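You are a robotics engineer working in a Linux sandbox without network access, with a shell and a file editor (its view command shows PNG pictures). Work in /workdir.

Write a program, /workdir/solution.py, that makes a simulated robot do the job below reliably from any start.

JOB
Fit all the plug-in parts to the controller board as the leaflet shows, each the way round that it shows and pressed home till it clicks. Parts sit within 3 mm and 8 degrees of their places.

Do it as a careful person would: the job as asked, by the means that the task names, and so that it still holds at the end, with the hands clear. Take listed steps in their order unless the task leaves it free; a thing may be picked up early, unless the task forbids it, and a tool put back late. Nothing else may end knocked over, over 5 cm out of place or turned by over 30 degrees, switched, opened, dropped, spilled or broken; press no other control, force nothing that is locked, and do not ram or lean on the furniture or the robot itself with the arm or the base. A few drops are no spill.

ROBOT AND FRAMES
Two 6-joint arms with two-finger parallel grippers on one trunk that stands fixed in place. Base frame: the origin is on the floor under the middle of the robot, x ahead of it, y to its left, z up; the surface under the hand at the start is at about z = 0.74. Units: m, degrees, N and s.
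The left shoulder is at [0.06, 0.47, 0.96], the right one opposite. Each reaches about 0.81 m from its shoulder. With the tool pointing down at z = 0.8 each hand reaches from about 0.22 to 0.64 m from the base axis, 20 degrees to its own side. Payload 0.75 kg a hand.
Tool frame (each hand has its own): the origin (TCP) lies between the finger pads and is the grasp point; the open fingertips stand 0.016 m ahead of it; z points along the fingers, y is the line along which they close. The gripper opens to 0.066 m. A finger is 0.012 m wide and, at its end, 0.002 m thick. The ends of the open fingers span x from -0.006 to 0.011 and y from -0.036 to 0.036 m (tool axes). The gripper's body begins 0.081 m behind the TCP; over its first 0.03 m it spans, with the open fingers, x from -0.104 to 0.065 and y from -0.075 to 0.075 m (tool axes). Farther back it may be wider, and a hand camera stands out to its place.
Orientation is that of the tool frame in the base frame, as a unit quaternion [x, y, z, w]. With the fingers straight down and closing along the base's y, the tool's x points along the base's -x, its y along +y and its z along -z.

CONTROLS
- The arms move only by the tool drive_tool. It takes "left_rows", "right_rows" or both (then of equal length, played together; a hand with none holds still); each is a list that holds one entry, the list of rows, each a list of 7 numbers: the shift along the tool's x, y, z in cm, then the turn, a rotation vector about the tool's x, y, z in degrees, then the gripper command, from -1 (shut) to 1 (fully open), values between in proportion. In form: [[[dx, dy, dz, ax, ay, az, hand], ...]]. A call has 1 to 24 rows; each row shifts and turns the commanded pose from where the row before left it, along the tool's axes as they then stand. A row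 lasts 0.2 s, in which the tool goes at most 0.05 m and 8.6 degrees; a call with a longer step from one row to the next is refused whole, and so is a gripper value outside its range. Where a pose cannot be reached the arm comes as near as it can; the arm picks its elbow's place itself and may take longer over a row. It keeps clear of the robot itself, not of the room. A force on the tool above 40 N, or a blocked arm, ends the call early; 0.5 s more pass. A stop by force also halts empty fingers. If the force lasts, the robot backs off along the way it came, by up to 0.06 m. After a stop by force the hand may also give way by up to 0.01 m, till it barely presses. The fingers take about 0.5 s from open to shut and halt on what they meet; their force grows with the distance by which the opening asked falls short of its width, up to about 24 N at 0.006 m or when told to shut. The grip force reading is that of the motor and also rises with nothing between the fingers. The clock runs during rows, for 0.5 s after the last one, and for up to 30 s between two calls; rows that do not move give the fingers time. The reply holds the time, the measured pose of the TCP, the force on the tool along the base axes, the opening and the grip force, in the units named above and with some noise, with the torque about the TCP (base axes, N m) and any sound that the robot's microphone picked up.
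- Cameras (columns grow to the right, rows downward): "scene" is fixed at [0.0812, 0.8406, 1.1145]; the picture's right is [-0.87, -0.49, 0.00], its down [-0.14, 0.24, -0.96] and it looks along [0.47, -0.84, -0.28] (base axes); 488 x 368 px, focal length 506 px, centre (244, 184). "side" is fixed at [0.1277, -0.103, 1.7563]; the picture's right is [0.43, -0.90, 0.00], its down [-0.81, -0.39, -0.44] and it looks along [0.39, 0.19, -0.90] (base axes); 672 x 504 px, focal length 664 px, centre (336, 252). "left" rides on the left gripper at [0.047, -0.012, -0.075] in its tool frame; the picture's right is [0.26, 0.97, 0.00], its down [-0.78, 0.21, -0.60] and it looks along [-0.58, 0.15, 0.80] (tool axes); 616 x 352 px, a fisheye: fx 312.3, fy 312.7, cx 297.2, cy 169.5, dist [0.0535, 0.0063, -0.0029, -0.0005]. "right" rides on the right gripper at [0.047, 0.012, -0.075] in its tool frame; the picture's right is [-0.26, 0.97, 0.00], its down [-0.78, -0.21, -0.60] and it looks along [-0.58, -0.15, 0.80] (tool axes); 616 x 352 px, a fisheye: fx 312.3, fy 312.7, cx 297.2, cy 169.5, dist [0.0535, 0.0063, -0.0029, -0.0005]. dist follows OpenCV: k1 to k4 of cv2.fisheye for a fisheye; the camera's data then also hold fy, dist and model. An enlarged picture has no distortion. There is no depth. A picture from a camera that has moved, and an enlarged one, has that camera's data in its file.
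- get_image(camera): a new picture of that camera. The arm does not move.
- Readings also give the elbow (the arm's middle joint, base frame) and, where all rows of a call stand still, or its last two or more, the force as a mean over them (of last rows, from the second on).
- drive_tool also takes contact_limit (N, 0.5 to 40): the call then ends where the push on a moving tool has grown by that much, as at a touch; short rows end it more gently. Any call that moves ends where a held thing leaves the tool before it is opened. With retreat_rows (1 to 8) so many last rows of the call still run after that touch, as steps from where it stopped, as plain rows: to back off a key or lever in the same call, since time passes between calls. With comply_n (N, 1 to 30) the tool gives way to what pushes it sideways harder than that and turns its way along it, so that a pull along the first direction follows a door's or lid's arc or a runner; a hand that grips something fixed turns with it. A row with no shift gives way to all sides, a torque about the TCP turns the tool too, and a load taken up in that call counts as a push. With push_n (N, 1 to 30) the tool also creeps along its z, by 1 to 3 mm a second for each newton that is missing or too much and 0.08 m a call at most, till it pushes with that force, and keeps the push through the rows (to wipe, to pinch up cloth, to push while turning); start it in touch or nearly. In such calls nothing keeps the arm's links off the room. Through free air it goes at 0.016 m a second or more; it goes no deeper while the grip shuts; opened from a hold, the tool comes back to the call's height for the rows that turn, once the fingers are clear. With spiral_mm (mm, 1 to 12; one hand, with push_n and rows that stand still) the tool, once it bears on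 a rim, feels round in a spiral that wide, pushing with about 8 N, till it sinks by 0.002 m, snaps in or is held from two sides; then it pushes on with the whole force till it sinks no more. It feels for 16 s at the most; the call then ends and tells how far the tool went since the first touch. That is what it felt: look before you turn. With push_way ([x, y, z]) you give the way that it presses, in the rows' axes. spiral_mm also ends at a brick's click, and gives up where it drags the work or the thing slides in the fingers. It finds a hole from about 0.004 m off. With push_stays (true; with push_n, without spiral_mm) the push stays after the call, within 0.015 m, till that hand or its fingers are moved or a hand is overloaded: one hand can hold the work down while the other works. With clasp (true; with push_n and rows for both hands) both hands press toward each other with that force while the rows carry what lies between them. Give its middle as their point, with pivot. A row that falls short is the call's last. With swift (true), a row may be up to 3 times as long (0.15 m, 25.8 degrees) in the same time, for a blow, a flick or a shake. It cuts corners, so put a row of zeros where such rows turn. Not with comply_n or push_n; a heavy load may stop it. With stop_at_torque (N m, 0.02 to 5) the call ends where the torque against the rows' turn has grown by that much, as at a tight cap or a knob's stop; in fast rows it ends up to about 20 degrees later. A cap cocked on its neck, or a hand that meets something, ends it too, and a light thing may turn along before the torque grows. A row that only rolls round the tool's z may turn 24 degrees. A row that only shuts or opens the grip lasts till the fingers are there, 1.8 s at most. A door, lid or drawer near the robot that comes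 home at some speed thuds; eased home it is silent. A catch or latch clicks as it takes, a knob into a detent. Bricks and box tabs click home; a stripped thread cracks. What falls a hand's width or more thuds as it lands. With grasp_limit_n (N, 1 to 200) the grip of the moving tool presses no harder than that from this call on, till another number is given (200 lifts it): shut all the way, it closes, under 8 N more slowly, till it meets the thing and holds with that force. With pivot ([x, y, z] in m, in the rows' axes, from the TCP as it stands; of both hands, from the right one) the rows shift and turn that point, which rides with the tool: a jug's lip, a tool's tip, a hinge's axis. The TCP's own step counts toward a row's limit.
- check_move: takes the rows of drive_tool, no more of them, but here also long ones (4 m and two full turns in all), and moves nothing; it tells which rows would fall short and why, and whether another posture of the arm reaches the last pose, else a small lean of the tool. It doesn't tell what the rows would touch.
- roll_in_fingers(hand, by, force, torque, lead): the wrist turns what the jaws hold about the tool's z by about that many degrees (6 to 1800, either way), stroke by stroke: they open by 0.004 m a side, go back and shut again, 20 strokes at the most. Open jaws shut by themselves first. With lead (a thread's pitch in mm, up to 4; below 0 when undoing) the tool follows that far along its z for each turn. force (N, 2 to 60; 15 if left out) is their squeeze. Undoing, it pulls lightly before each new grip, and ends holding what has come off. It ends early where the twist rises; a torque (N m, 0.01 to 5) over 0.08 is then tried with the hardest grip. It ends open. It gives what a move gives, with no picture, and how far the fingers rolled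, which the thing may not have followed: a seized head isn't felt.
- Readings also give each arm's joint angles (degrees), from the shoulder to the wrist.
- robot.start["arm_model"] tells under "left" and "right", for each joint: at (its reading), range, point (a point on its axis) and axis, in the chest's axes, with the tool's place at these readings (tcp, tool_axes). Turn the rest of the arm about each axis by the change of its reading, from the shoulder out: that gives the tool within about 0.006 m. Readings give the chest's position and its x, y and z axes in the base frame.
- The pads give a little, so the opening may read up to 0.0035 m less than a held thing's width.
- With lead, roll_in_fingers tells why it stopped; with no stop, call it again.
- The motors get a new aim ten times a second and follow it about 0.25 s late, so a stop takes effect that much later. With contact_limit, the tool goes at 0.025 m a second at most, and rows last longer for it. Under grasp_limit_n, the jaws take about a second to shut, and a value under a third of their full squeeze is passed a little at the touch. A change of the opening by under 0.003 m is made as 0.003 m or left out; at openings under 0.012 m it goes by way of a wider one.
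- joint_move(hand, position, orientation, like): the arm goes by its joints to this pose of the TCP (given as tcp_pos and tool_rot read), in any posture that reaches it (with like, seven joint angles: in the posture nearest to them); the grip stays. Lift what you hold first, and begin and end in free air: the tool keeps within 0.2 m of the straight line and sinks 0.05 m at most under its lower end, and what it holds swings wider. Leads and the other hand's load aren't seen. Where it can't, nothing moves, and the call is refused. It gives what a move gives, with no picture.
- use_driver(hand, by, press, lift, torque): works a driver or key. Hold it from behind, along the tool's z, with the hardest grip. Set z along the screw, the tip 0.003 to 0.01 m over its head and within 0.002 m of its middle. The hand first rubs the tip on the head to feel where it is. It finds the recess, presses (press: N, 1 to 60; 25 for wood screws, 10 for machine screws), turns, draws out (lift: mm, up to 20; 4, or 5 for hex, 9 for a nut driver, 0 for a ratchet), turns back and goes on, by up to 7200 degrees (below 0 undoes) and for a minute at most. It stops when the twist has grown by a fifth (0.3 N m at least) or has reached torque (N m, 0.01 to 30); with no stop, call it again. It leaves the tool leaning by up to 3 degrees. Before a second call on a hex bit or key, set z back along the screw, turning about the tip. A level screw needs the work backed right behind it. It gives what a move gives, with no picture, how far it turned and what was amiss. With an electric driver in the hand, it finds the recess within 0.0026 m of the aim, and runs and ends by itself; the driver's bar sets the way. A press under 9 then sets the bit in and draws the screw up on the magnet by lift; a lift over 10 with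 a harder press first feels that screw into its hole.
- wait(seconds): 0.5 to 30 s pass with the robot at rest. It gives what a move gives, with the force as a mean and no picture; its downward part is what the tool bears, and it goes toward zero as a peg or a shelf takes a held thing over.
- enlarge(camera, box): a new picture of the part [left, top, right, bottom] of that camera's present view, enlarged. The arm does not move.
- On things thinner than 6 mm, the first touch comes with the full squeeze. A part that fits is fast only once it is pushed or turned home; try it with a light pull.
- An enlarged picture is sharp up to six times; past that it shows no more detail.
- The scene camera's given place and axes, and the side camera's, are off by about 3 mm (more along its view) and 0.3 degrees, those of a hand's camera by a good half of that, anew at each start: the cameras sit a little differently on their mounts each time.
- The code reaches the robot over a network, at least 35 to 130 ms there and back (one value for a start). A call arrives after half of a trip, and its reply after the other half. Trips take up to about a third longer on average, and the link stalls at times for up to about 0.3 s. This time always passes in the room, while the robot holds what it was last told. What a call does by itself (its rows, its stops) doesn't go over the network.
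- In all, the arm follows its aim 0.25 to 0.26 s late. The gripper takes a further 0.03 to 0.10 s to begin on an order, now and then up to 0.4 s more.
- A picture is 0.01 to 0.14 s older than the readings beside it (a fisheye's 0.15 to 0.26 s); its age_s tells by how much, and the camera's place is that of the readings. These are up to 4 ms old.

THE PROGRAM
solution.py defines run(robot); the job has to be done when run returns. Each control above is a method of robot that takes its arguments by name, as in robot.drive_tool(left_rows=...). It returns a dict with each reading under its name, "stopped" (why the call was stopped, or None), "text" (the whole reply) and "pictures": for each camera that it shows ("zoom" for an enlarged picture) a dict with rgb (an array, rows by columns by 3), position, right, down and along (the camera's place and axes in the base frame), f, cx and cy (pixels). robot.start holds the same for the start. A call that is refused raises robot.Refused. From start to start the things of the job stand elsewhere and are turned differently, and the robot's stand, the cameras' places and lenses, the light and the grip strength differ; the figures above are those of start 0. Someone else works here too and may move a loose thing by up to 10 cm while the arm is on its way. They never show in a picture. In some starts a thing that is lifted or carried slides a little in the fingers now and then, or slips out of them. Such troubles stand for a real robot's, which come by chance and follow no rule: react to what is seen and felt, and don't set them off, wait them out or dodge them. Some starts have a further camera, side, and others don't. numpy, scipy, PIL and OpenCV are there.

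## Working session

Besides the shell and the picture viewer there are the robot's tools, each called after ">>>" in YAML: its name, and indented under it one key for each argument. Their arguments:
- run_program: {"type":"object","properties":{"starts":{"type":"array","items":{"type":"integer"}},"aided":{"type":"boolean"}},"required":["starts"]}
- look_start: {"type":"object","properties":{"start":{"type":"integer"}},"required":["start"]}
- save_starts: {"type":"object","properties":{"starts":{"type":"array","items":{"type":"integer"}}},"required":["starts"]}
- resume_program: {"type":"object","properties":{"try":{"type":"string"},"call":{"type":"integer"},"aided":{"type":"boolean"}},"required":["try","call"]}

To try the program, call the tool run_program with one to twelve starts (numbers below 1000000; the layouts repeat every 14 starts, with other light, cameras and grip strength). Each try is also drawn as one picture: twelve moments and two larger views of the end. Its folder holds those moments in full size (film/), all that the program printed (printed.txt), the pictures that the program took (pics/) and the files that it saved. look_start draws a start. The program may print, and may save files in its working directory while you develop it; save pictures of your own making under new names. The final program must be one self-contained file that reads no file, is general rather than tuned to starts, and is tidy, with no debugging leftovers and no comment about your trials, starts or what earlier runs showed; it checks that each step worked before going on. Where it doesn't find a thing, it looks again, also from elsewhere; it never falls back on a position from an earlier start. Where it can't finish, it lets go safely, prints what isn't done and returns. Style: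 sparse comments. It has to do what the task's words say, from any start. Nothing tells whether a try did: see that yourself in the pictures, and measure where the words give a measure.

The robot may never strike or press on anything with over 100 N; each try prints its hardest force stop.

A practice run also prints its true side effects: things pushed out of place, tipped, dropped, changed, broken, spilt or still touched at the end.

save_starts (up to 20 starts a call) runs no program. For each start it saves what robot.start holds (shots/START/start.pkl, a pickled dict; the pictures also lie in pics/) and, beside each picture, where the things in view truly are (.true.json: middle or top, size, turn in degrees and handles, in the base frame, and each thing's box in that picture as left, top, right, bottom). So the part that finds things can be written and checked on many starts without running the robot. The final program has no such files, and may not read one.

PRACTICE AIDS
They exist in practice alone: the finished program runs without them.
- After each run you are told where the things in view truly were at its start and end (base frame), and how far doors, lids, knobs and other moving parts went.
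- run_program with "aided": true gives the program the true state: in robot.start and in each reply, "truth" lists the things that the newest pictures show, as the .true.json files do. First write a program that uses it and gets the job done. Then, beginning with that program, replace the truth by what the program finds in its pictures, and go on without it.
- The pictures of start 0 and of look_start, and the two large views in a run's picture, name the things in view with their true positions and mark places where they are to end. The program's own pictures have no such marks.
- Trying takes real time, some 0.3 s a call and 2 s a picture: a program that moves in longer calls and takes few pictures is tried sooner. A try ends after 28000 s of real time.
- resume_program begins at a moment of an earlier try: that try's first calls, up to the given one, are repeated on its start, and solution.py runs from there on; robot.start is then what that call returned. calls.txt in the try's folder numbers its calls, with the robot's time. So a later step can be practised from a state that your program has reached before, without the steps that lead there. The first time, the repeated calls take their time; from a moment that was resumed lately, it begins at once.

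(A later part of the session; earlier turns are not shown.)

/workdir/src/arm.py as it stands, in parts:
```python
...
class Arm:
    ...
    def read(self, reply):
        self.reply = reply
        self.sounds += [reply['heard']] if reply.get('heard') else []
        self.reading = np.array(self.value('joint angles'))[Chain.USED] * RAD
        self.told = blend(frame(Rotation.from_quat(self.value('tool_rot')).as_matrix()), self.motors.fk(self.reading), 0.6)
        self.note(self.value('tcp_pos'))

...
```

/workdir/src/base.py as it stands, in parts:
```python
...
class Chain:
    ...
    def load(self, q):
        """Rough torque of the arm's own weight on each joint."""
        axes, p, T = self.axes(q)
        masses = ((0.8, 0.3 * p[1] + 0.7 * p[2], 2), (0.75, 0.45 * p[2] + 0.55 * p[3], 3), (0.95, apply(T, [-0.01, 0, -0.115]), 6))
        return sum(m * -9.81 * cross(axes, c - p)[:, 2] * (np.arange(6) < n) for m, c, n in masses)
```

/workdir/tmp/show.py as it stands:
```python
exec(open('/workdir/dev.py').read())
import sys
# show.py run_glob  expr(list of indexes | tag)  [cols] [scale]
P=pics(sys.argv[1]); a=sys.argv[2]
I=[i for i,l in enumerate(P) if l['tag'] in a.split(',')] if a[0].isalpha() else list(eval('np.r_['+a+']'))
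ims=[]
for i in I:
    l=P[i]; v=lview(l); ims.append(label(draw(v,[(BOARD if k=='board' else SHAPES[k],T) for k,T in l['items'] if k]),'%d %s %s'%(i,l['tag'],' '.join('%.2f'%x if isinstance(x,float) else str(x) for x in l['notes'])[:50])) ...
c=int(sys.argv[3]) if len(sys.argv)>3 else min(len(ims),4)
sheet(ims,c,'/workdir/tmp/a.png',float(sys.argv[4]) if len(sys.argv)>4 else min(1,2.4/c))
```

```bash
cd /workdir && sed -n 435,487p runs/026_start0/out.txt | cut -c1-260 | grep -v -E "^ *[0-9.]+ (pick|hover )"
```

```text
1347.3 ===== processor cpu 215.28
1351.3 #108 part right processor 0.58 0.96 0
1351.3 grasp right 51.70 tilt 19.05 in part 16.00 up -0.0 -0.1 1.0 q 28.9 57.4 53.6 0.4 49.8 -5.1
1360.5 #109 hover right 0.46 0.79 -0.2 -1.2 -0.9 0.9 -0.3 0.1
1365.3 settled 0.83 0.7 0.2 0.1 -0.1 0.3 -0.3
1367.6 grip 51.70 50.20
1369.9 #110 held right 0.53 0.81 0.5 -1.6 -0.1 0.6 -0.4 0.2 w 50.20
1369.9 direct right inf
1369.9 stop 2.67 across 15.50
1374.2 #111 held right 0.49 0.76 -0.1 0.0 0.0 0.1 0.0 0.0 w 50.20
1378.1 down -2.5 2.8 0.1 -0.2 -0.1 -0.3
1389.7 #112 part left processor 0.56 0.94 0
1389.7 grasp left 51.70 tilt 8.24 in part 8.00 up 0.1 -0.0 1.0 q 54.2 54.0 60.8 7.6 69.1 82.0
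1396.2 #113 hover left 0.42 0.80 -0.9 -0.8 -1.7 -0.7 5.4 -0.9
1404.0 settled 2.63 -0.0 -2.4 0.0 0.6 -0.1 -0.4
1406.3 grip 51.70 50.50
1408.6 #114 held left 0.39 0.77 0.9 1.0 -0.2 0.5 -2.5 0.8 w 50.50
1408.6 direct left -0.85
1416.9 insert left tilt 7.86 q 42.1 55.4 50.8 -7.7 70.0 -135.8
1418.6 sight 0.42 -0.1 -0.2 -0.2 -0.2 0.0 -0.0
1418.6 #115 held left 0.37 0.74 0.0 -0.6 -0.0 -3.5 -0.2 -0.3 w 50.50
1421.1 feel (1.4 2.0 8.4) (2.2 1.1 3.4) -1.0 2.2 3.4 0.2 -0.2 0.2
1422.4 push 8 2.4 1.6 0.7 1.5 -1.4 10.9 sh 53.46
1423.6 push 14 3.0 1.6 -0.8 4.3 -3.0 16.6 sh 54.34
1424.9 push 20 3.0 1.6 -0.8 2.1 -1.0 19.8 sh 55.10
1426.1 push 24 3.1 1.5 -1.3 4.9 -4.2 26.3 sh 55.60
1427.3 push 28 3.1 1.5 -1.2 3.1 -2.5 28.3 sh 56.11
1428.6 push 32 3.2 1.4 -1.3 4.7 -3.2 32.5 sh 56.61
1430.0 sight 0.43 -0.0 -0.0 0.1 -0.2 0.1 -0.0
1430.0 #116 held left 0.30 0.58 0.8 -0.3 1.1 -1.3 -4.0 0.9 w 50.50
1430.0 after -1.6 2.7 1.1 -0.8 -4.1 1.0
1437.8 sight 0.60 0.0 -0.1 0.1 -0.1 -0.1 -0.0
1437.8 #117 check left 0.61 0.95 -2.7 3.3 0.3 3.1 2.2 1.1
1437.8 poke left tilt 10.00 q 39.3 50.3 60.0 1.3 59.5 -97.3
1445.0 push 6 -2.7 2.3 0.6 1.5 -0.7 4.8 sh 49.69
1446.2 push 12 -2.6 2.2 0.3 -6.5 4.2 18.1 sh 51.10
1447.5 push 18 -2.4 2.1 0.2 -5.5 3.3 22.6 sh 51.86
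1448.7 push 23 -2.4 2.1 0.1 -5.7 4.0 26.8 sh 52.50
1450.0 push 28 -2.2 2.1 0.1 -6.4 4.7 31.0 sh 53.13
1451.2 push 32 -2.0 2.0 -0.0 -3.3 3.4 38.0 sh 53.64
1452.4 !! left None stopped in row 3 (left hand): the force on the tool passed its limit at 42 N (the readings are from after the stop); the commanded pose is now the mea
1452.4 push 36 -1.8 1.8 1.3 -2.6 1.6 -0.2 sh 49.77
1458.2 sight 0.61 0.2 0.1 0.1 -0.1 -0.1 -0.0
1458.2 #118 check left 0.57 0.92 -3.8 2.9 0.8 2.6 2.9 1.0
1458.2 NOCLICK processor
```

```bash
cd /workdir && sed -n 518,586p runs/026_start0/out.txt | cut -c1-260 | grep -v -E "^ *[0-9.]+ (pick|hover )"
```

```text
1547.8 ===== red fuse cpu 233.35
1555.3 #126 part right red fuse 0.71 1.12 0
1555.3 grasp right 19.00 tilt 1.57 in part 92.00 up -0.0 1.0 -0.0 q 39.1 55.7 55.4 0.4 67.3 -45.6
1565.2 #127 hover right 0.66 1.06 0.1 -0.4 0.6 1.6 -0.3 0.2
1569.8 settled 0.36 0.1 -0.2 0.3 -0.1 0.0 0.4
1572.1 grip 19.00 18.20
1574.3 #128 held right 0.50 0.89 -0.1 -0.9 0.1 -2.0 -0.0 0.6 w 18.20
1574.3 direct right inf
1574.3 stop 5.55 across 16.78
1579.1 #129 held right 0.38 0.64 -0.1 -2.6 -0.2 0.7 -0.7 0.8 w 18.20
1582.6 down -0.5 -2.0 0.1 0.3 0.1 0.3
1595.7 #130 part left red fuse 0.59 1.00 0
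1595.7 SETBACK no way to take it
1607.0 #131 part left red fuse 0.62 1.03 0
1607.0 grasp right 19.15 tilt 18.01 in part 52.00 up 0.2 0.9 0.3 q 66.3 52.9 66.4 -20.8 56.1 -92.3
1622.7 #132 hover right 0.74 1.15 -3.7 3.7 2.1 11.8 -16.3 163.9
1622.7 grasp right 19.00 tilt 28.96 in part 52.00 up 0.1 -1.0 0.2 q 68.8 49.2 76.7 -36.8 45.4 95.3
1631.9 #133 hover right 0.60 0.98 -0.5 -1.7 0.4 -9.9 0.6 5.0
1639.8 settled 1.41 -1.2 0.1 -0.7 -0.1 -0.1 0.4
1642.2 grip 19.00 18.20
1644.4 #134 held right 0.62 0.89 0.3 -1.3 0.9 0.9 -0.0 -0.3 w 18.20
1644.4 direct right 0.84
1652.0 insert right tilt 51.46 q 47.9 61.1 54.5 -59.5 41.8 -93.5
1653.9 sight 0.47 -0.6 0.3 0.0 -0.0 -0.0 0.0
1653.9 #135 held right 0.64 1.03 -0.2 0.4 -0.7 0.7 -0.1 -0.2 w 18.20
1668.1 feel (-0.7 0.3 10.4) (0.6 0.7 9.1) (1.8 0.7 9.0) (1.9 0.7 8.9) (1.8 0.5 8.8) (1.7 -0.2 7.8) (-1.6 -0.7 7.8) (-0.6 -0.8 7.7) (-0.1 -0.7 7.6) (-0.2 -0.7 7.6) (0.7 -0.3 7.5) (0.9 -0.2 7.5) 0.2 1.1 7.3 1.2 0.3 0.0
1669.4 push 8 1.5 -0.1 7.0 -5.9 -5.2 10.9 sh 61.12
1670.6 push 14 2.6 -0.3 5.8 -3.4 -3.2 14.1 sh 61.97
1671.9 push 20 3.4 -0.3 4.9 0.3 0.4 19.0 sh 62.97
1673.1 push 24 3.7 -0.3 4.4 -1.7 -3.1 21.2 sh 63.65
1674.5 push 28 3.9 -0.4 3.4 -2.9 -3.6 23.9 sh 64.27
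1675.7 push 32 3.0 -0.3 -0.5 0.1 -1.5 27.8 sh 64.96
1677.2 sight 0.42 0.1 0.1 0.3 -0.1 -0.0 0.0
1677.2 #136 held right 0.67 1.03 -0.7 -3.3 4.3 -8.2 2.1 -0.9 w 18.20
1677.2 after -0.7 -0.7 3.6 -7.6 1.4 -0.5
1683.3 sight 0.60 -0.0 0.1 -0.4 0.1 0.0 -0.1
1683.3 #137 check right 0.61 0.97 0.8 -0.9 5.3 -6.1 -1.1 -1.6
1683.3 poke right tilt 35.00 q 36.4 56.8 52.7 7.2 35.8 -102.1
1691.1 push 6 0.4 -0.6 4.9 -0.3 0.4 7.1 sh 56.83
1692.4 push 12 1.7 -0.3 4.4 -2.8 -1.9 14.9 sh 58.02
1693.6 push 18 2.1 0.3 4.3 -0.9 -1.7 19.9 sh 58.94
1694.9 push 23 2.5 0.2 4.2 -5.3 -4.6 22.5 sh 59.67
1696.1 push 28 2.6 0.2 4.1 -4.7 -4.2 27.3 sh 60.40
1697.3 push 32 3.1 -0.1 3.9 -2.0 -1.2 31.7 sh 61.00
1698.6 push 36 3.3 -0.1 3.8 -0.8 -0.7 34.7 sh 61.59
1699.9 !! right None stopped in row 3 (right hand): the force on the tool passed its limit at 45 N (the readings are from after the stop); the commanded pose is now the me
1699.9 push 46 2.9 0.6 4.7 -0.4 -1.0 4.0 sh 56.67
1705.9 sight 0.58 0.2 0.3 -0.4 0.2 -0.1 -0.0
1705.9 #138 check right 0.73 1.10 0.9 -0.8 5.6 -8.1 -4.7 -0.5
1705.9 NOCLICK red fuse
```

```bash
cd /workdir && python3 tmp/show.py 026_start0 115,116,117,135,136,137 3 0.8
```

```text
(no output)
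```

View /workdir/tmp/a.png

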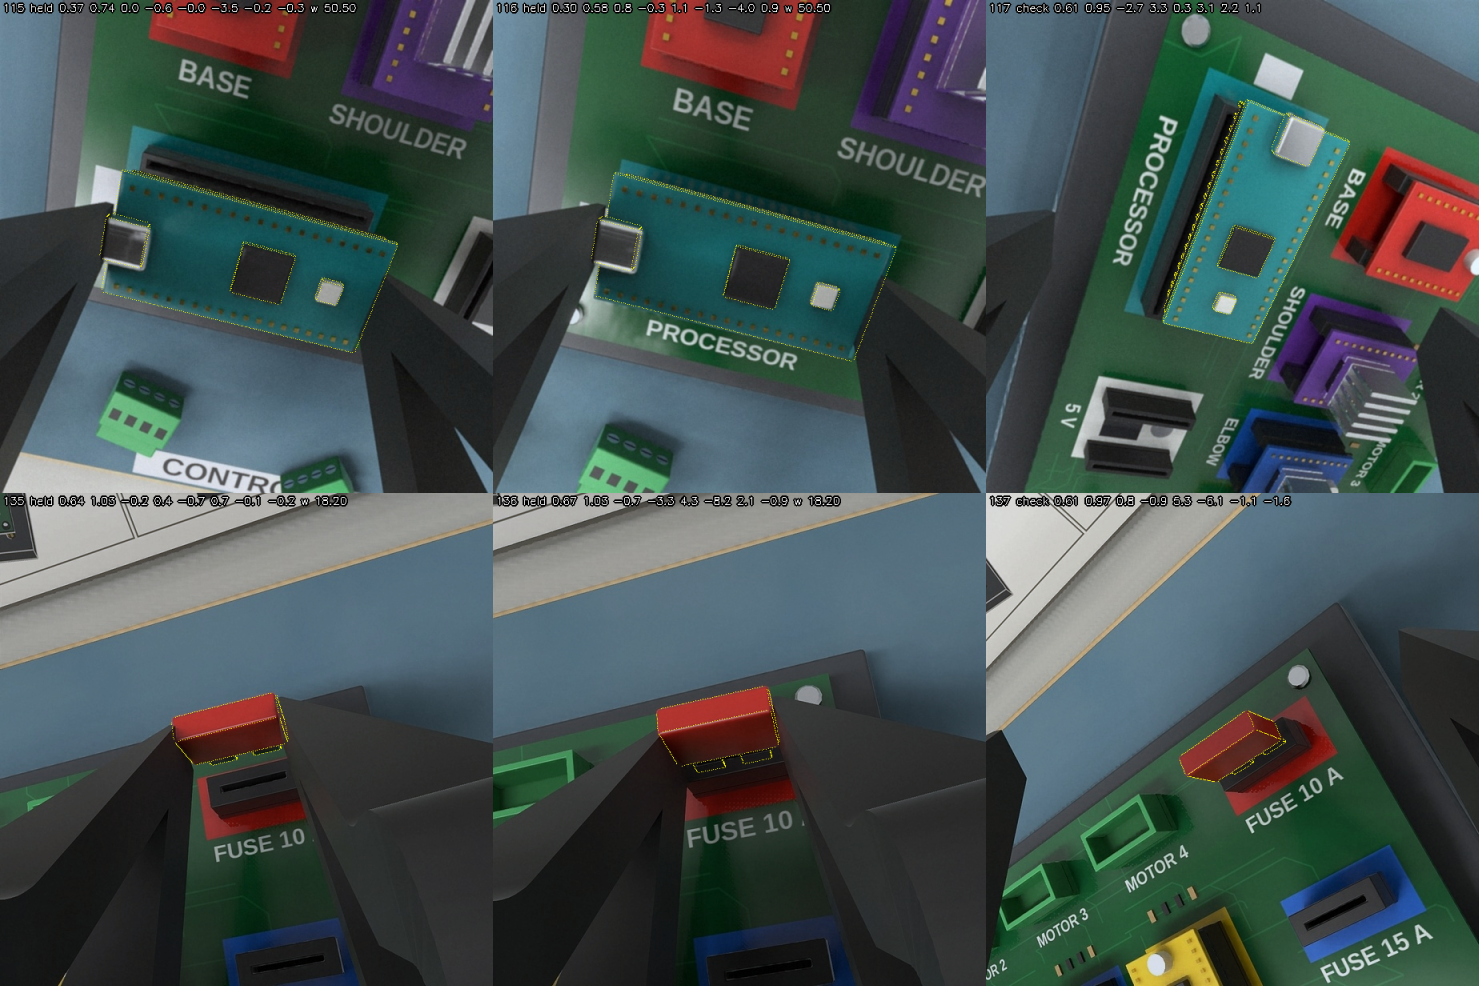

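```bash
cd /workdir && grep -E "=====|feel|push|after|insert|snap|check" runs/026_start0/out.txt | sed -n '1,78p' | cut -c1-230 | sed 's/ sh [0-9.]*//' 
```

```text
 133.7 ===== red driver cpu 5.74
 167.3 insert left tilt 14.77 q 39.0 56.9 48.6 -11.1 63.7 -137.2
 183.1 feel (1.1 1.2 8.5) (0.9 0.2 5.5) (0.8 0.2 5.6) (0.8 0.2 5.6) (0.8 0.1 5.6) (0.6 0.3 5.8) (0.6 0.3 5.8) (0.7 0.1 5.8) (0.6 0.2 5.8) (0.5 0.2 5.8) (0.5 0.1 5.8) (0.1 0.2 5.9) 0.0 -0.3 6.0 0.6 -0.4 0.3
 184.3 push 8 -0.2 0.2 3.8 -4.0 3.2 12.7
 185.6 push 14 0.2 -0.2 1.9 -4.5 2.5 19.2
 186.8 !! left snap 
 186.8 push 20 0.0 -0.3 -1.1 -0.2 -0.6 22.9
 188.4 after 0.1 -0.3 -0.4 0.2 -0.0 0.2
 194.4 #23 check left 0.54 0.90 -0.1 -0.6 1.5 -1.7 -2.2 -0.2
 194.4 ===== purple driver cpu 9.07
 227.2 insert left tilt 32.58 q 29.2 60.2 48.4 33.1 58.4 104.8
 243.0 feel (0.1 -0.5 9.2) (0.9 -0.4 6.8) (0.9 -0.4 6.9) (1.1 -0.4 6.6) (1.0 -0.5 6.5) (1.0 -0.5 6.5) (1.0 -0.5 5.6) (0.9 -0.4 5.7) (0.6 -0.3 5.8) (0.7 -0.3 5.6) (0.6 -0.2 5.6) (0.6 -0.2 5.6) 0.2 0.5 5.6 1.2 -1.4 1.0
 244.3 push 8 0.8 -0.1 4.9 -4.8 4.3 11.3
 245.5 !! left snap 
 245.5 push 14 0.6 -0.1 1.7 -2.8 0.4 15.3
 247.1 after 0.4 0.5 2.2 -0.0 -0.5 0.3
 252.5 #28 check left 0.66 0.96 -0.2 -1.0 2.5 -3.8 0.0 -0.2
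 252.5 ===== blue driver cpu 11.60
 278.5 insert left tilt 35.63 q 49.5 61.3 46.5 -34.2 52.9 -114.0
 288.1 feel (0.4 0.1 9.0) (1.4 -0.0 8.5) (1.5 0.1 8.2) (1.4 0.1 8.2) (1.5 0.1 8.1) (0.8 -0.1 6.2) (0.5 0.0 5.4) -0.0 0.5 5.4 0.8 -0.1 0.0
 289.4 push 8 0.2 -0.0 4.8 -7.0 6.7 12.1
 290.6 push 14 0.3 -0.1 4.8 -5.2 5.2 17.2
 291.8 push 20 0.5 -0.2 4.5 -3.6 0.5 24.4
 293.1 push 24 0.6 -0.3 3.7 -6.1 5.1 27.0
 294.4 push 28 0.7 -0.3 3.3 -4.5 3.7 29.4
 295.6 push 32 0.8 -0.4 3.0 -2.5 3.6 31.3
 297.0 after 0.3 2.5 4.2 12.0 -0.7 0.0
 301.2 feel (7.0 -5.6 49.6) (-3.4 4.8 3.2) -4.8 -3.3 3.2 -0.1 -0.2 0.1
 302.5 push 8 1.7 -1.0 19.1 0.3 0.3 1.2
 303.9 push 14 -1.5 0.8 30.5 -9.3 8.7 3.0
 305.1 push 20 -1.7 0.8 45.6 -8.7 10.1 3.2
 306.4 push 24 -2.6 1.1 61.6 -7.0 7.2 2.9
 307.7 push 28 -6.7 3.4 59.8 -1.9 2.3 2.9
 308.9 push 32 -9.5 6.0 43.3 -3.1 4.6 1.3
 310.4 after -4.6 -7.3 64.2 0.4 0.3 0.1
 318.4 feel (11.2 -9.4 75.3) (-7.6 7.5 1.8) -7.7 -7.4 1.8 -0.1 -0.0 0.5
 320.0 push 8 7.2 -9.1 72.9 -4.1 4.4 3.8
 321.2 push 14 -7.4 5.3 64.0 -1.5 0.6 2.1
 322.5 push 20 -6.8 4.1 68.4 -4.6 4.7 4.8
 323.7 push 24 -10.0 5.8 61.1 -7.0 7.6 2.7
 325.0 push 28 -8.7 4.6 64.1 -7.0 6.8 4.0
 326.2 push 32 -10.4 4.9 60.7 -6.8 8.1 3.6
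 327.6 after -4.3 -9.5 64.8 -1.0 0.1 0.3
 372.0 insert left tilt 39.34 q 49.8 61.0 48.2 -39.5 50.2 70.6
 379.2 feel (-0.3 -0.1 7.3) (1.9 -0.2 5.9) (1.9 -0.5 5.9) (0.3 -0.0 6.7) (-0.1 -0.2 5.0) 0.2 -0.1 5.0 0.7 -0.2 -0.4
 380.4 push 8 0.1 -0.1 3.8 -4.6 5.1 11.3
 381.7 push 14 0.5 -0.3 2.3 -5.2 5.2 15.4
 382.9 !! left snap 
 382.9 push 20 0.1 -0.4 -0.2 -3.1 2.5 21.4
 384.3 after 0.2 0.1 0.3 0.5 0.2 -0.3
 393.0 #43 check left 0.61 0.90 -0.1 -0.6 2.2 -1.5 -0.8 -0.6
 393.0 ===== yellow driver cpu 21.08
 459.1 insert right tilt 51.71 q 54.1 63.7 49.2 -58.7 48.5 87.6
 475.1 feel (-0.7 0.1 8.0) (0.4 -0.0 6.0) (0.8 0.2 5.6) (1.0 0.1 5.5) (0.9 -0.0 5.5) (0.9 0.0 5.6) (0.7 -0.1 5.7) (0.4 -0.1 5.9) (0.2 0.0 6.0) (0.1 0.0 6.0) (0.1 0.0 6.0) (0.1 0.0 6.0) -0.0 0.1 5.9 0.6 0.2 0.3
 476.4 push 8 0.0 0.2 5.2 -4.0 -3.5 9.9
 477.6 push 14 0.4 -0.3 3.7 -3.3 -3.4 15.7
 478.8 push 20 0.4 0.3 3.1 -0.7 0.0 20.5
 480.1 push 24 0.5 0.2 2.5 -4.7 -4.3 24.1
 481.3 push 28 0.5 0.2 2.5 -3.9 -5.5 27.6
 482.5 push 32 0.5 0.2 2.3 -2.5 -1.9 32.6
 484.0 after -0.0 0.2 2.1 0.9 -0.2 0.2
 492.5 #53 check right 0.59 0.92 -0.1 -0.5 3.6 -1.8 2.0 0.8
 507.4 push 6 0.2 -1.4 3.9 -1.9 -2.3 7.3
 508.6 push 12 0.6 -0.3 2.7 -4.2 -3.8 17.2
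 509.9 !! right snap 
 509.9 push 18 0.3 -0.6 1.1 -6.0 -5.2 22.4
 515.8 #54 check right 0.60 0.95 0.2 -0.2 1.2 -1.5 1.5 0.6
 515.8 ===== heat sink cpu 29.67
 925.0 ===== heat sink cpu 83.81
 959.0 insert left tilt 23.71 q 44.1 57.1 49.1 -19.6 57.6 -127.1
 974.8 feel (0.1 -0.2 3.1) (1.3 -0.6 3.0) (1.6 -0.9 2.5) (1.3 -1.3 2.3) (1.1 -1.3 2.2) (0.4 -0.4 2.1) (0.3 -0.3 2.2) (0.1 -0.3 2.3) (-0.0 -0.2 2.2) (-0.4 -0.1 2.4) (-0.4 -0.1 2.4) (-0.4 -0.0 2.4) 0.0 -0.4 2.5 1.1 -0.6 -0.7
 976.0 push 8 0.3 -0.0 2.1 -3.2 3.0 12.0
 977.2 !! left snap 
 977.2 push 14 0.2 -0.7 0.6 -0.3 -1.4 16.5
 978.7 after 0.7 0.2 1.1 0.7 -0.0 -0.2
 985.0 #73 check left 0.63 0.88 0.4 0.7 0.2 2.0 -1.4 1.0
 985.0 ===== heat sink cpu 88.99
1066.2 insert left tilt 34.75 q 49.9 62.1 42.6 -33.4 57.6 -115.2
```

```bash
cd /workdir && sed -n '488,517p;640,808p' runs/026_start0/out.txt | grep -E "=====|feel|push|after|insert|snap|check|held"  | cut -c1-230 | sed 's/ sh [0-9.]*//' 
```

```text
1458.2 ===== regulator cpu 223.80
1513.2 #123 held right 0.58 0.78 -1.5 -0.2 0.1 -0.4 -0.4 1.1 w 23.80
1517.1 insert right tilt 44.39 q 38.3 61.7 49.2 46.5 47.1 -77.1
1518.8 #124 held right 0.59 0.90 0.5 0.1 -1.9 0.4 -2.2 0.0 w 23.80
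1532.7 feel (-0.2 0.6 7.6) (0.6 0.5 6.8) (1.0 0.7 6.6) (1.1 0.9 6.6) (1.0 0.9 6.6) (1.0 0.8 6.5) (0.7 0.6 6.5) (-0.4 0.5 6.0) (-0.9 0.3 5.6) (-0.9 0.3 5.6) (-0.9 0.3 5.6) (-0.9 0.3 5.6) -0.4 -0.8 5.6 0.6 1.0 -0.1
1533.9 push 8 -0.4 0.6 4.4 -8.5 -8.8 13.8
1535.2 !! right snap 
1535.2 push 14 -0.5 0.6 0.2 -6.9 -6.5 18.8
1536.6 after -0.7 -0.7 0.4 -0.2 0.2 0.2
1547.8 #125 check left 0.64 0.86 -0.2 -0.5 2.6 -0.6 -0.9 -1.2
1852.4 push 24 2.0 0.1 4.7 -4.0 -2.7 22.2
1853.7 push 28 2.3 0.2 1.4 3.3 2.5 21.2
1854.9 push 32 2.4 0.2 0.9 -2.4 -3.5 26.2
1856.3 #150 held right 0.55 0.94 -0.4 -0.3 3.8 3.0 1.0 -2.4 w 18.20
1856.3 after -0.4 -2.3 4.3 2.2 1.4 -2.2
1865.3 #151 check right 0.76 1.14 0.5 -0.8 5.7 -12.3 -1.7 -0.4
1878.3 push 6 -1.3 -0.5 3.4 -2.2 -0.8 6.7
1879.5 push 12 -0.8 0.2 0.6 -3.6 -3.3 16.4
1880.8 push 18 -0.8 0.2 0.6 -5.8 -6.3 20.5
1882.0 push 23 -0.6 0.3 0.5 -3.0 -3.3 26.8
1883.3 push 28 -0.6 0.5 0.4 -9.6 -6.9 32.1
1884.5 push 32 -0.5 0.5 0.4 -6.3 -5.4 34.5
1885.8 push 36 -0.5 0.6 0.3 -6.5 -5.4 38.7
1886.8 !! right None stopped in row 2 (right hand): the force on the tool passed its limit at 42 N (the readings are from after the stop); the commanded pose is now the me
1886.8 push 46 -4.0 5.0 1.0 -0.2 1.9 0.3
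1894.8 #152 check right 0.61 1.00 2.0 -1.1 8.0 -13.9 -16.2 1.0
1894.8 ===== relay cpu 273.80
1914.8 #155 held right 0.37 0.57 -0.9 0.5 2.4 1.1 1.3 -0.6 w 21.10
1920.7 insert right tilt 23.02 q 49.0 53.2 56.5 -21.3 57.3 -122.3
1922.3 #156 held right 0.32 0.59 -0.1 0.0 0.7 0.2 0.4 0.0 w 21.10
1925.2 feel (4.2 -2.6 11.8) (0.6 -0.3 4.0) 0.3 0.5 4.0 0.2 -0.2 -0.0
1926.6 push 8 0.7 -0.3 3.7 -4.6 -3.5 14.6
1927.8 push 14 0.6 -0.3 3.1 -3.1 -0.2 19.1
1929.1 push 20 0.8 -0.8 2.7 -0.7 1.4 25.4
1930.3 push 24 0.8 -0.8 2.7 -2.6 -2.2 27.5
1931.6 push 28 0.8 -0.8 2.7 -4.2 -2.3 29.4
1932.8 push 32 0.8 -0.8 2.5 -4.4 -3.0 33.3
1934.3 #157 held right 0.26 0.49 -0.2 0.7 0.8 1.8 1.2 1.1 w 21.10
1934.3 after 0.5 2.0 3.5 2.6 0.7 1.4
1940.6 #158 check right 0.10 0.09 -0.4 -2.9 5.6 -7.7 -1.0 2.6
1954.4 push 6 -3.3 -3.5 -5.3 0.8 -0.3 1.1
1955.7 push 12 -6.3 -6.3 -20.3 -1.0 -1.2 6.8
1957.0 push 18 -6.2 -6.3 -20.3 -2.6 -2.6 11.9
1958.2 push 23 -6.2 -6.2 -20.4 -1.7 -1.5 17.4
1959.5 push 28 -6.1 -6.2 -20.5 0.1 -1.1 22.8
1960.7 push 32 -6.1 -6.2 -20.5 -0.7 -0.7 24.5
1961.9 push 36 -6.1 -6.2 -20.5 -2.9 -1.3 29.9
1963.2 push 46 -6.0 -6.1 -20.6 0.1 0.1 38.0
1969.6 #159 check right 0.18 0.18 1.9 -0.8 -2.4 4.6 2.9 0.6
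1969.6 ===== plug cpu 277.54
2004.1 #163 held left 0.49 0.84 0.1 0.1 -0.1 -0.7 0.9 -0.5 w 21.10
2034.9 #165 held right 0.38 0.68 1.9 0.9 -1.4 3.0 -0.4 -0.3 w 11.20
2047.6 #166 held right 0.40 0.69 0.0 -0.1 0.1 -0.7 -0.4 0.4 w 10.90
2081.5 #169 held left 0.55 0.94 1.0 -0.8 -0.6 -0.5 -2.7 0.1 w 21.10
2085.4 insert left tilt 24.39 q 38.4 61.0 41.6 -18.6 60.0 -135.0
2087.0 #170 held left 0.45 0.68 1.3 0.9 1.0 2.7 -4.5 0.3 w 21.10
2094.0 feel (1.6 -0.8 12.8) (1.2 -1.0 7.3) (-0.4 -0.7 6.1) (-0.8 0.5 6.0) (-0.9 0.5 6.1) (-0.6 -2.5 3.8) 2.4 -0.6 3.8 0.0 -0.0 -0.6
2095.3 push 8 -0.6 -2.0 1.2 -4.3 2.0 9.7
2096.5 push 14 -0.3 -2.1 1.0 1.0 -2.2 14.9
2097.7 push 20 -0.2 -1.9 0.9 -1.5 1.4 14.5
2099.0 push 24 -0.3 -1.9 0.8 6.1 -5.2 14.7
2100.2 push 28 -0.2 -1.8 0.8 -0.8 0.5 14.4
2101.5 push 32 -0.4 -1.7 0.6 7.6 -5.4 14.9
2102.9 #171 held left 0.45 0.69 0.5 -0.0 0.7 -0.1 -1.0 0.1 w 21.10
2102.9 after 2.1 -0.8 2.0 -0.5 -1.7 0.3
2109.5 #172 check left 0.56 0.83 -0.6 -0.6 3.1 -0.6 0.3 0.3
2127.2 push 6 -1.8 2.5 1.7 -1.1 2.4 5.2
2128.5 !! left snap 
2128.5 push 12 -0.8 2.5 0.0 -7.0 4.2 18.3
2134.7 #173 check left 0.57 0.82 0.0 -0.2 1.2 -0.1 -0.3 -0.1
2134.7 ===== plug cpu 289.19
2162.1 #176 held left 0.40 0.74 0.2 0.3 -0.7 -0.1 -0.1 -0.8 w 20.80
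2167.8 insert left tilt 51.80 q 46.5 57.6 60.3 -63.4 40.5 90.3
2169.4 #177 held left 0.39 0.72 0.2 -0.1 0.1 0.7 -0.4 -1.5 w 20.80
2174.4 feel (2.2 2.4 12.0) (-0.1 -0.6 5.9) (-0.0 -0.7 5.8) (0.2 -0.4 5.4) 0.4 0.2 5.4 0.3 0.2 -0.3
2175.7 push 8 0.5 -0.0 0.9 0.1 -1.3 7.1
2176.9 push 14 0.9 -0.5 0.2 -3.2 1.5 15.7
2178.2 push 20 0.9 -0.6 0.0 -2.1 0.5 19.0
2179.4 !! left snap 
2179.4 push 24 0.6 -0.2 -1.1 -4.5 3.6 21.5
2180.9 after -0.0 0.6 -0.5 0.3 0.6 -0.6
2190.8 #178 check left 0.59 0.86 -0.2 -0.2 1.2 0.5 -0.6 0.1
2190.8 ===== plug cpu 294.93
2219.1 #181 held left 0.44 0.76 -0.3 -0.9 0.1 0.1 0.4 0.5 w 21.10
2227.6 insert left tilt 48.18 q 48.2 66.2 41.7 -48.6 46.9 -105.6
2229.5 #182 held left 0.48 0.78 -0.4 -0.2 1.0 0.7 0.8 0.5 w 21.10
2235.1 feel (-0.8 -1.3 9.5) (0.6 -0.1 6.9) (0.7 -0.2 7.0) (0.7 -0.1 7.0) (-0.0 0.3 5.7) -0.3 -0.0 5.7 0.3 -0.2 -0.2
2236.4 push 8 0.3 0.1 2.3 -5.5 6.2 9.0
2237.6 push 14 0.5 -0.1 1.6 -9.4 7.4 19.4
2238.9 !! left snap 
2238.9 push 20 0.1 -0.1 0.5 -9.3 8.6 23.2
2240.4 after -0.7 0.1 1.4 0.4 0.4 0.3
2246.3 #183 check left 0.50 0.73 0.2 0.7 0.9 2.2 -1.5 -0.2
```

```bash
cd /workdir && python3 tmp/show.py 026_start0 55,56,57,58,69,70,71,83,87,89,156,157 4 0.6
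```

```text
(no output)
```

View /workdir/tmp/a.png

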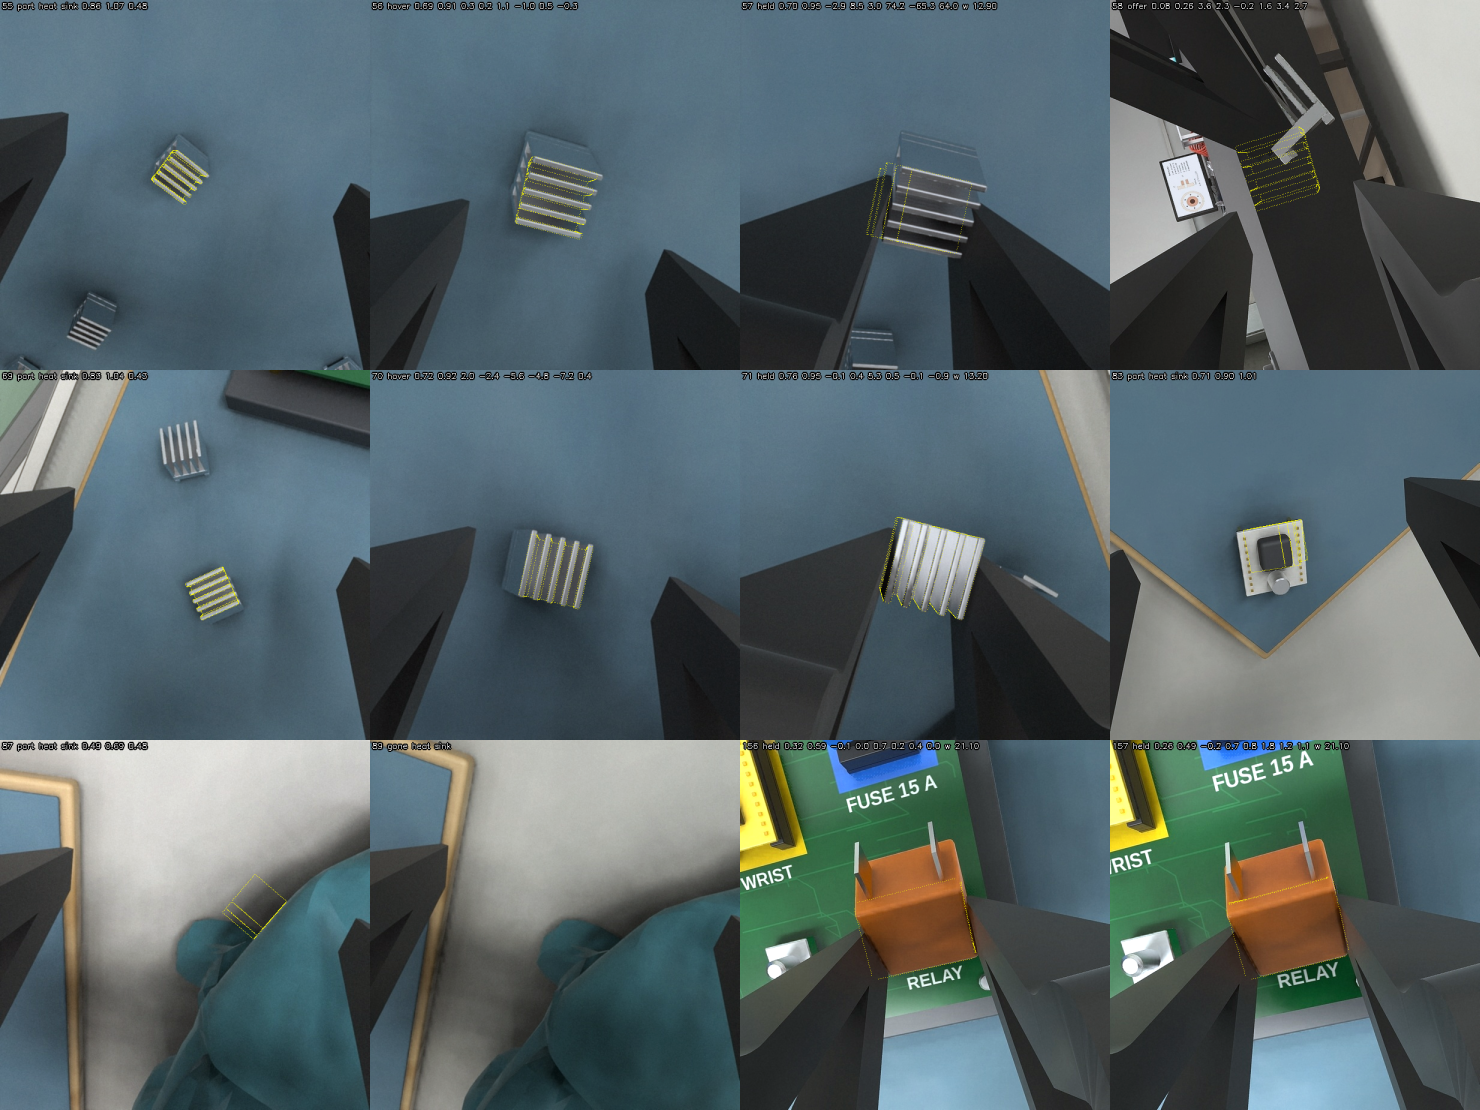

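```bash
cd /workdir && sed -n '699,745p' runs/026_start0/out.txt | cut -c1-150 | grep -v -E "pick|push"; python3 - <<'E'
exec(open('/workdir/dev.py').read())
import pickle
s=pickle.load(open('shots/0/start.pkl','rb'))
print(s.keys()); print(s['text'][:300] if 'text' in s else '')
print(json.load(open('shots/0/pics/000_side.true.json'))if glob.glob('shots/0/pics/000_side.true.json') else glob.glob('shots/0/*/*'))
E
```

```text
1969.6 ===== plug cpu 277.54
1977.1 #160 part left plug 0.67 1.08 0
1977.1 hover -0.74
1977.1 grasp left 22.00 tilt 20.30 in part 108.00 up -0.0 1.0 0.0 q 47.2 39.0 91.6 -20.2 33.7 48.7
1987.6 #161 hover left 0.63 1.05 0.1 0.5 -0.0 -0.5 -0.9 179.7
1987.6 hover 0.03
1987.6 grasp left 22.00 tilt 19.76 in part 108.00 up 0.0 -1.0 0.0 q 46.9 39.0 91.3 -18.8 33.9 47.0
1991.6 #162 hover left 0.64 1.06 0.2 0.1 0.0 0.1 -0.0 0.0
1991.6 hover -0.09
1999.5 settled 0.71 0.2 0.5 0.4 0.0 -0.3 0.1
2001.8 grip 22.00 21.10
2004.1 #163 held left 0.49 0.84 0.1 0.1 -0.1 -0.7 0.9 -0.5 w 21.10
2004.1 direct left inf
2004.1 stop inf across 6.86
2019.0 #164 offer right 0.60 1.00 -0.8 -0.8 0.0 -4.2 -0.5 0.7
2025.6 settled 0.96 0.5 -0.7 -0.2 0.1 0.3 0.0
2027.9 grip 12.00 11.20
2034.9 #165 held right 0.38 0.68 1.9 0.9 -1.4 3.0 -0.4 -0.3 w 11.20
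2034.9 direct right inf
2034.9 stop 3.18 across 15.69
2047.6 #166 held right 0.40 0.69 0.0 -0.1 0.1 -0.7 -0.4 0.4 w 10.90
2051.5 down 2.0 -0.4 -0.5 0.2 0.5 0.0
2063.8 #167 part left plug 0.59 0.98 0
2063.8 hover -0.81
2063.8 grasp left 22.00 tilt 18.40 in part 24.00 up -0.0 -0.1 1.0 q 63.7 61.3 47.5 -15.8 81.5 -54.3
2069.3 #168 hover left 0.62 1.04 0.1 0.3 -0.6 -0.1 -0.7 0.4
2069.3 hover -1.12
2077.0 settled 4.85 0.8 2.9 -3.7 -0.5 0.1 -0.2
2079.3 grip 22.00 21.10
2081.5 #169 held left 0.55 0.94 1.0 -0.8 -0.6 -0.5 -2.7 0.1 w 21.10
2081.5 direct left 0.41
2085.4 insert left tilt 24.39 q 38.4 61.0 41.6 -18.6 60.0 -135.0
2087.0 sight 0.47 -0.5 0.5 -0.1 0.1 -0.0 0.0
2087.0 #170 held left 0.45 0.68 1.3 0.9 1.0 2.7 -4.5 0.3 w 21.10
2094.0 feel (1.6 -0.8 12.8) (1.2 -1.0 7.3) (-0.4 -0.7 6.1) (-0.8 0.5 6.0) (-0.9 0.5 6.1) (-0.6 -2.5 3.8) 2.4 -0.6 3.8 0.0 -0.0 -0.6
dict_keys(['stopped', 'text', 'time', 'left_tcp_pos', 'left_tool_rot', 'left_ft_force', 'left_torque', 'left_gripper_width', 'left_finger_force', 'left_joint angles', 'left_elbow', 'right_tcp_pos', 'right_tool_rot', 'right_ft_force', 'right_torque', 'right_gripper_width', 'right_finger_force', 'right_joint angles', 'right_elbow', 'chest position', 'chest axes', 'pictures', 'arm_model'])
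time: 0.0
left_tcp_pos: [0.3895, 0.2779, 1.0088]
left_tool_rot: [0.001, 1.0, 0.005, -0.009]
left_ft_force: [0.3, -0.1, -0.5]
left_torque: [0.02, -0.05, -0.02]
left_gripper_width: 0.066
left_finger_force: 0.0
left_joint angles: [30.3, 5.7, 0.0, 92.8, 0.0, 82.8, 30.1]
left_elbow: [0.137, 0.425, 1.2529
{'time_s': 0.0, 'things': [{'name': 'controller board', 'centre': [0.559, 0.03, 0.772], 'size': [0.23, 0.155, 0.041], 'yaw': -90.0, 'tilt': 0, 'foot_top_z': [0.752, 0.793], 'box': [293, 210, 425, 327]}, {'name': 'red driver module', 'centre': [0.631, 0.382, 0.759], 'size': [0.023, 0.03, 0.014], 'yaw': 159.0, 'tilt': 0, 'foot_top_z': [0.752, 0.766], 'box': [202, 153, 223, 173]}, {'name': 'heat sink', 'centre': [0.547, 0.268, 0.76], 'size': [0.014, 0.014, 0.017], 'yaw': 129.0, 'tilt': 0, 'foot_top_z': [0.752, 0.769], 'box': [240, 218, 251, 231]}, {'name': 'green terminal plug', 'centre': [0.445, 0.16, 0.758], 'size': [0.022, 0.012, 0.021], 'yaw': -56.0, 'tilt': 90, 'foot_top_z': [0.752, 0.764], 'box': [267, 293, 282, 309]}, {'name': 'purple driver module', 'centre': [0.617, 0.273, 0.759], 'size': [0.023, 0.03, 0.014], 'yaw': 42.0, 'tilt': 0, 'foot_top_z': [0.752, 0.766], 'box': [253, 183, 272, 200]}, {'name': 'heat sink', 'centre': [0.673, 0.327, 0.76], 'size': [0.014, 0.014, 0.017], 'yaw': 122.0, 'tilt': 0, 'foot_top_z': [0.752, 0.769], 'box': [246, 150, 256, 162]}, {'name': 'green terminal plug', 'centre': [0.424, 0.044, 0.758], 'size': [0.022, 0.012, 0.021], 'yaw': 131.0, 'tilt': 90, 'foot_top_z': [0.752, 0.764], 'box': [324, 332, 340, 349]}, {'name': 'blue driver module', 'centre': [0.513, 0.221, 0.759], 'size': [0.023, 0.03, 0.014], 'yaw': -23.0, 'tilt': 0, 'foot_top_z': [0.752, 0.766], 'box': [249, 241, 271, 262]}, {'name': 'heat sink', 'centre': [0.611, 0.216, 0.76], 'size':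 [0.014, 0.014, 0.017], 'yaw': 135.0, 'tilt': 0, 'foot_top_z': [0.752, 0.769], 'box': [285, 199, 295, 213]}, {'name': 'green terminal plug', 'centre': [0.442, 0.112, 0.758], 'size': [0.022, 0.012, 0.021], 'yaw': 76.0, 'tilt': 90, 'foot_top_z': [0.752, 0.764], 'box': [291, 305, 309, 323]}, {'name': 'yellow driver module', 'centre': [0.673, 0.24, 0.759], 'size': [0.023, 0.03, 0.014], 'yaw': 44.0, 'tilt': 0, 'foot_top_z': [0.752, 0.766], 'box': [284, 166, 304, 182]}, {'name': 'heat sink', 'centre': [0.643, 0.169, 0.76], 'size': [0.014, 0.014, 0.017], 'yaw': -150.0, 'tilt': 0, 'foot_top_z': [0.752, 0.769], 'box': [318, 196, 327, 208]}, {'name': 'green terminal plug', 'centre': [0.428, 0.276, 0.758], 'size': [0.022, 0.012, 0.021], 'yaw': -90.0, 'tilt': 90, 'foot_top_z': [0.752, 0.764], 'box': [197, 272, 215, 290]}, {'name': 'teal processor module', 'centre': [0.614, -0.166, 0.759], 'size': [0.051, 0.023, 0.014], 'yaw': 124.0, 'tilt': 0, 'foot_top_z': [0.752, 0.766], 'box': [484, 284, 518, 303]}, {'name': 'white regulator module', 'centre': [0.646, -0.303, 0.761], 'size': [0.023, 0.025, 0.019], 'yaw': -125.0, 'tilt': 0, 'foot_top_z': [0.752, 0.77], 'box': [578, 301, 599, 321]}, {'name': 'orange relay', 'centre': [0.509, -0.191, 0.76], 'size': [0.022, 0.016, 0.029], 'yaw': 132.0, 'tilt': 90, 'foot_top_z': [0.752, 0.768], 'box': [489, 345, 503, 365]}]}
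```

```bash
cd /workdir && grep -h END runs/02[45]*/out.txt | head -5; free -m; ls exp; cat tmp/t.py | head -40; python3 -c "
import resource,cv2,numpy,scipy.spatial.transform
print(resource.getrusage(resource.RUSAGE_SELF).ru_maxrss//1024)"
```

```text
               total        used        free      shared  buff/cache   available
Mem:            3984         298        3701          13         207        3685
Swap:              0           0           0
bundle.py
devarm.py
devlog.py
e1.py
e10.py
e11.py
e12.py
e13.py
e14.py
e2.py
e3.py
e4.py
e5.py
e6.py
e7.py
e8.py
e9.py
lab.py
pmodels.py
wrap.py
exec(open('dev.py').read())
import time
s=pickle.load(open('shots/0/start.pkl','rb'))
class FA: pass
arms=[]
for h in ('left','right'):
    a=FA(); a.name=h; a.side=1 if h=='left' else -1; a.chain=Chain(s['arm_model'][h],np.array(s['chest position'])); arms.append(a)
B=frame(rz(-90*RAD),[.559,.03,.752]); base=Heights(); base.add_block(np.array([[.41,-.335],[.69,-.335],[.69,.395],[.41,.395]]),.752); base.add_shape(BOARD,B)
for step in leaflet_steps():
    p=step[0]; t=time.time(); r=Route(arms,p,B,base); g=r.grasps; t1=time.time()-t
    sh=SHAPES[p.kind]
    for name,R in (('flip',rx(np.pi)),('side',rx(np.pi/2))):
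        t=time.time(); R=rz(.5)@R; P=frame(R,[.55,.25,.752-(sh.hull@R.T)[:,2].min()]); a=arms[0]
        c=r.costs(a,P@p.turns,g.tools,opened(g.width),base); cost,i=r.first_grasp(a,c.min(0),True); held=inv(g.tools[i]); w=g.width[i]; o='%s %s %.1fs pick %.1f w%.0f'%(p.kind,name,t1,cost,w*1e3)
        for k in range(3):
            d,_=r.seat_for(a,held,w); st,_=r.stop_for(a,held,w); x,pl=r.handover(a,held,w); o+=' | %s direct %.1f stop %.1f across %.1f'%(a.name[0],d,st,x)
            if x>=min(d,st): break
            o+=' z%.2f ang%.0f w%.0f'%(pl[0][2,3],np.arccos((held@pl[1])[2,2])/RAD,pl[2]*1e3); a=r.other[a]; held,w=inv(pl[1]),pl[2]
        print(o,'%.1fs'%(time.time()-t))
    base=Heights(base.z)
    for p in step: base.add_shape(SHAPES[p.kind],B@p.seat)
76
```

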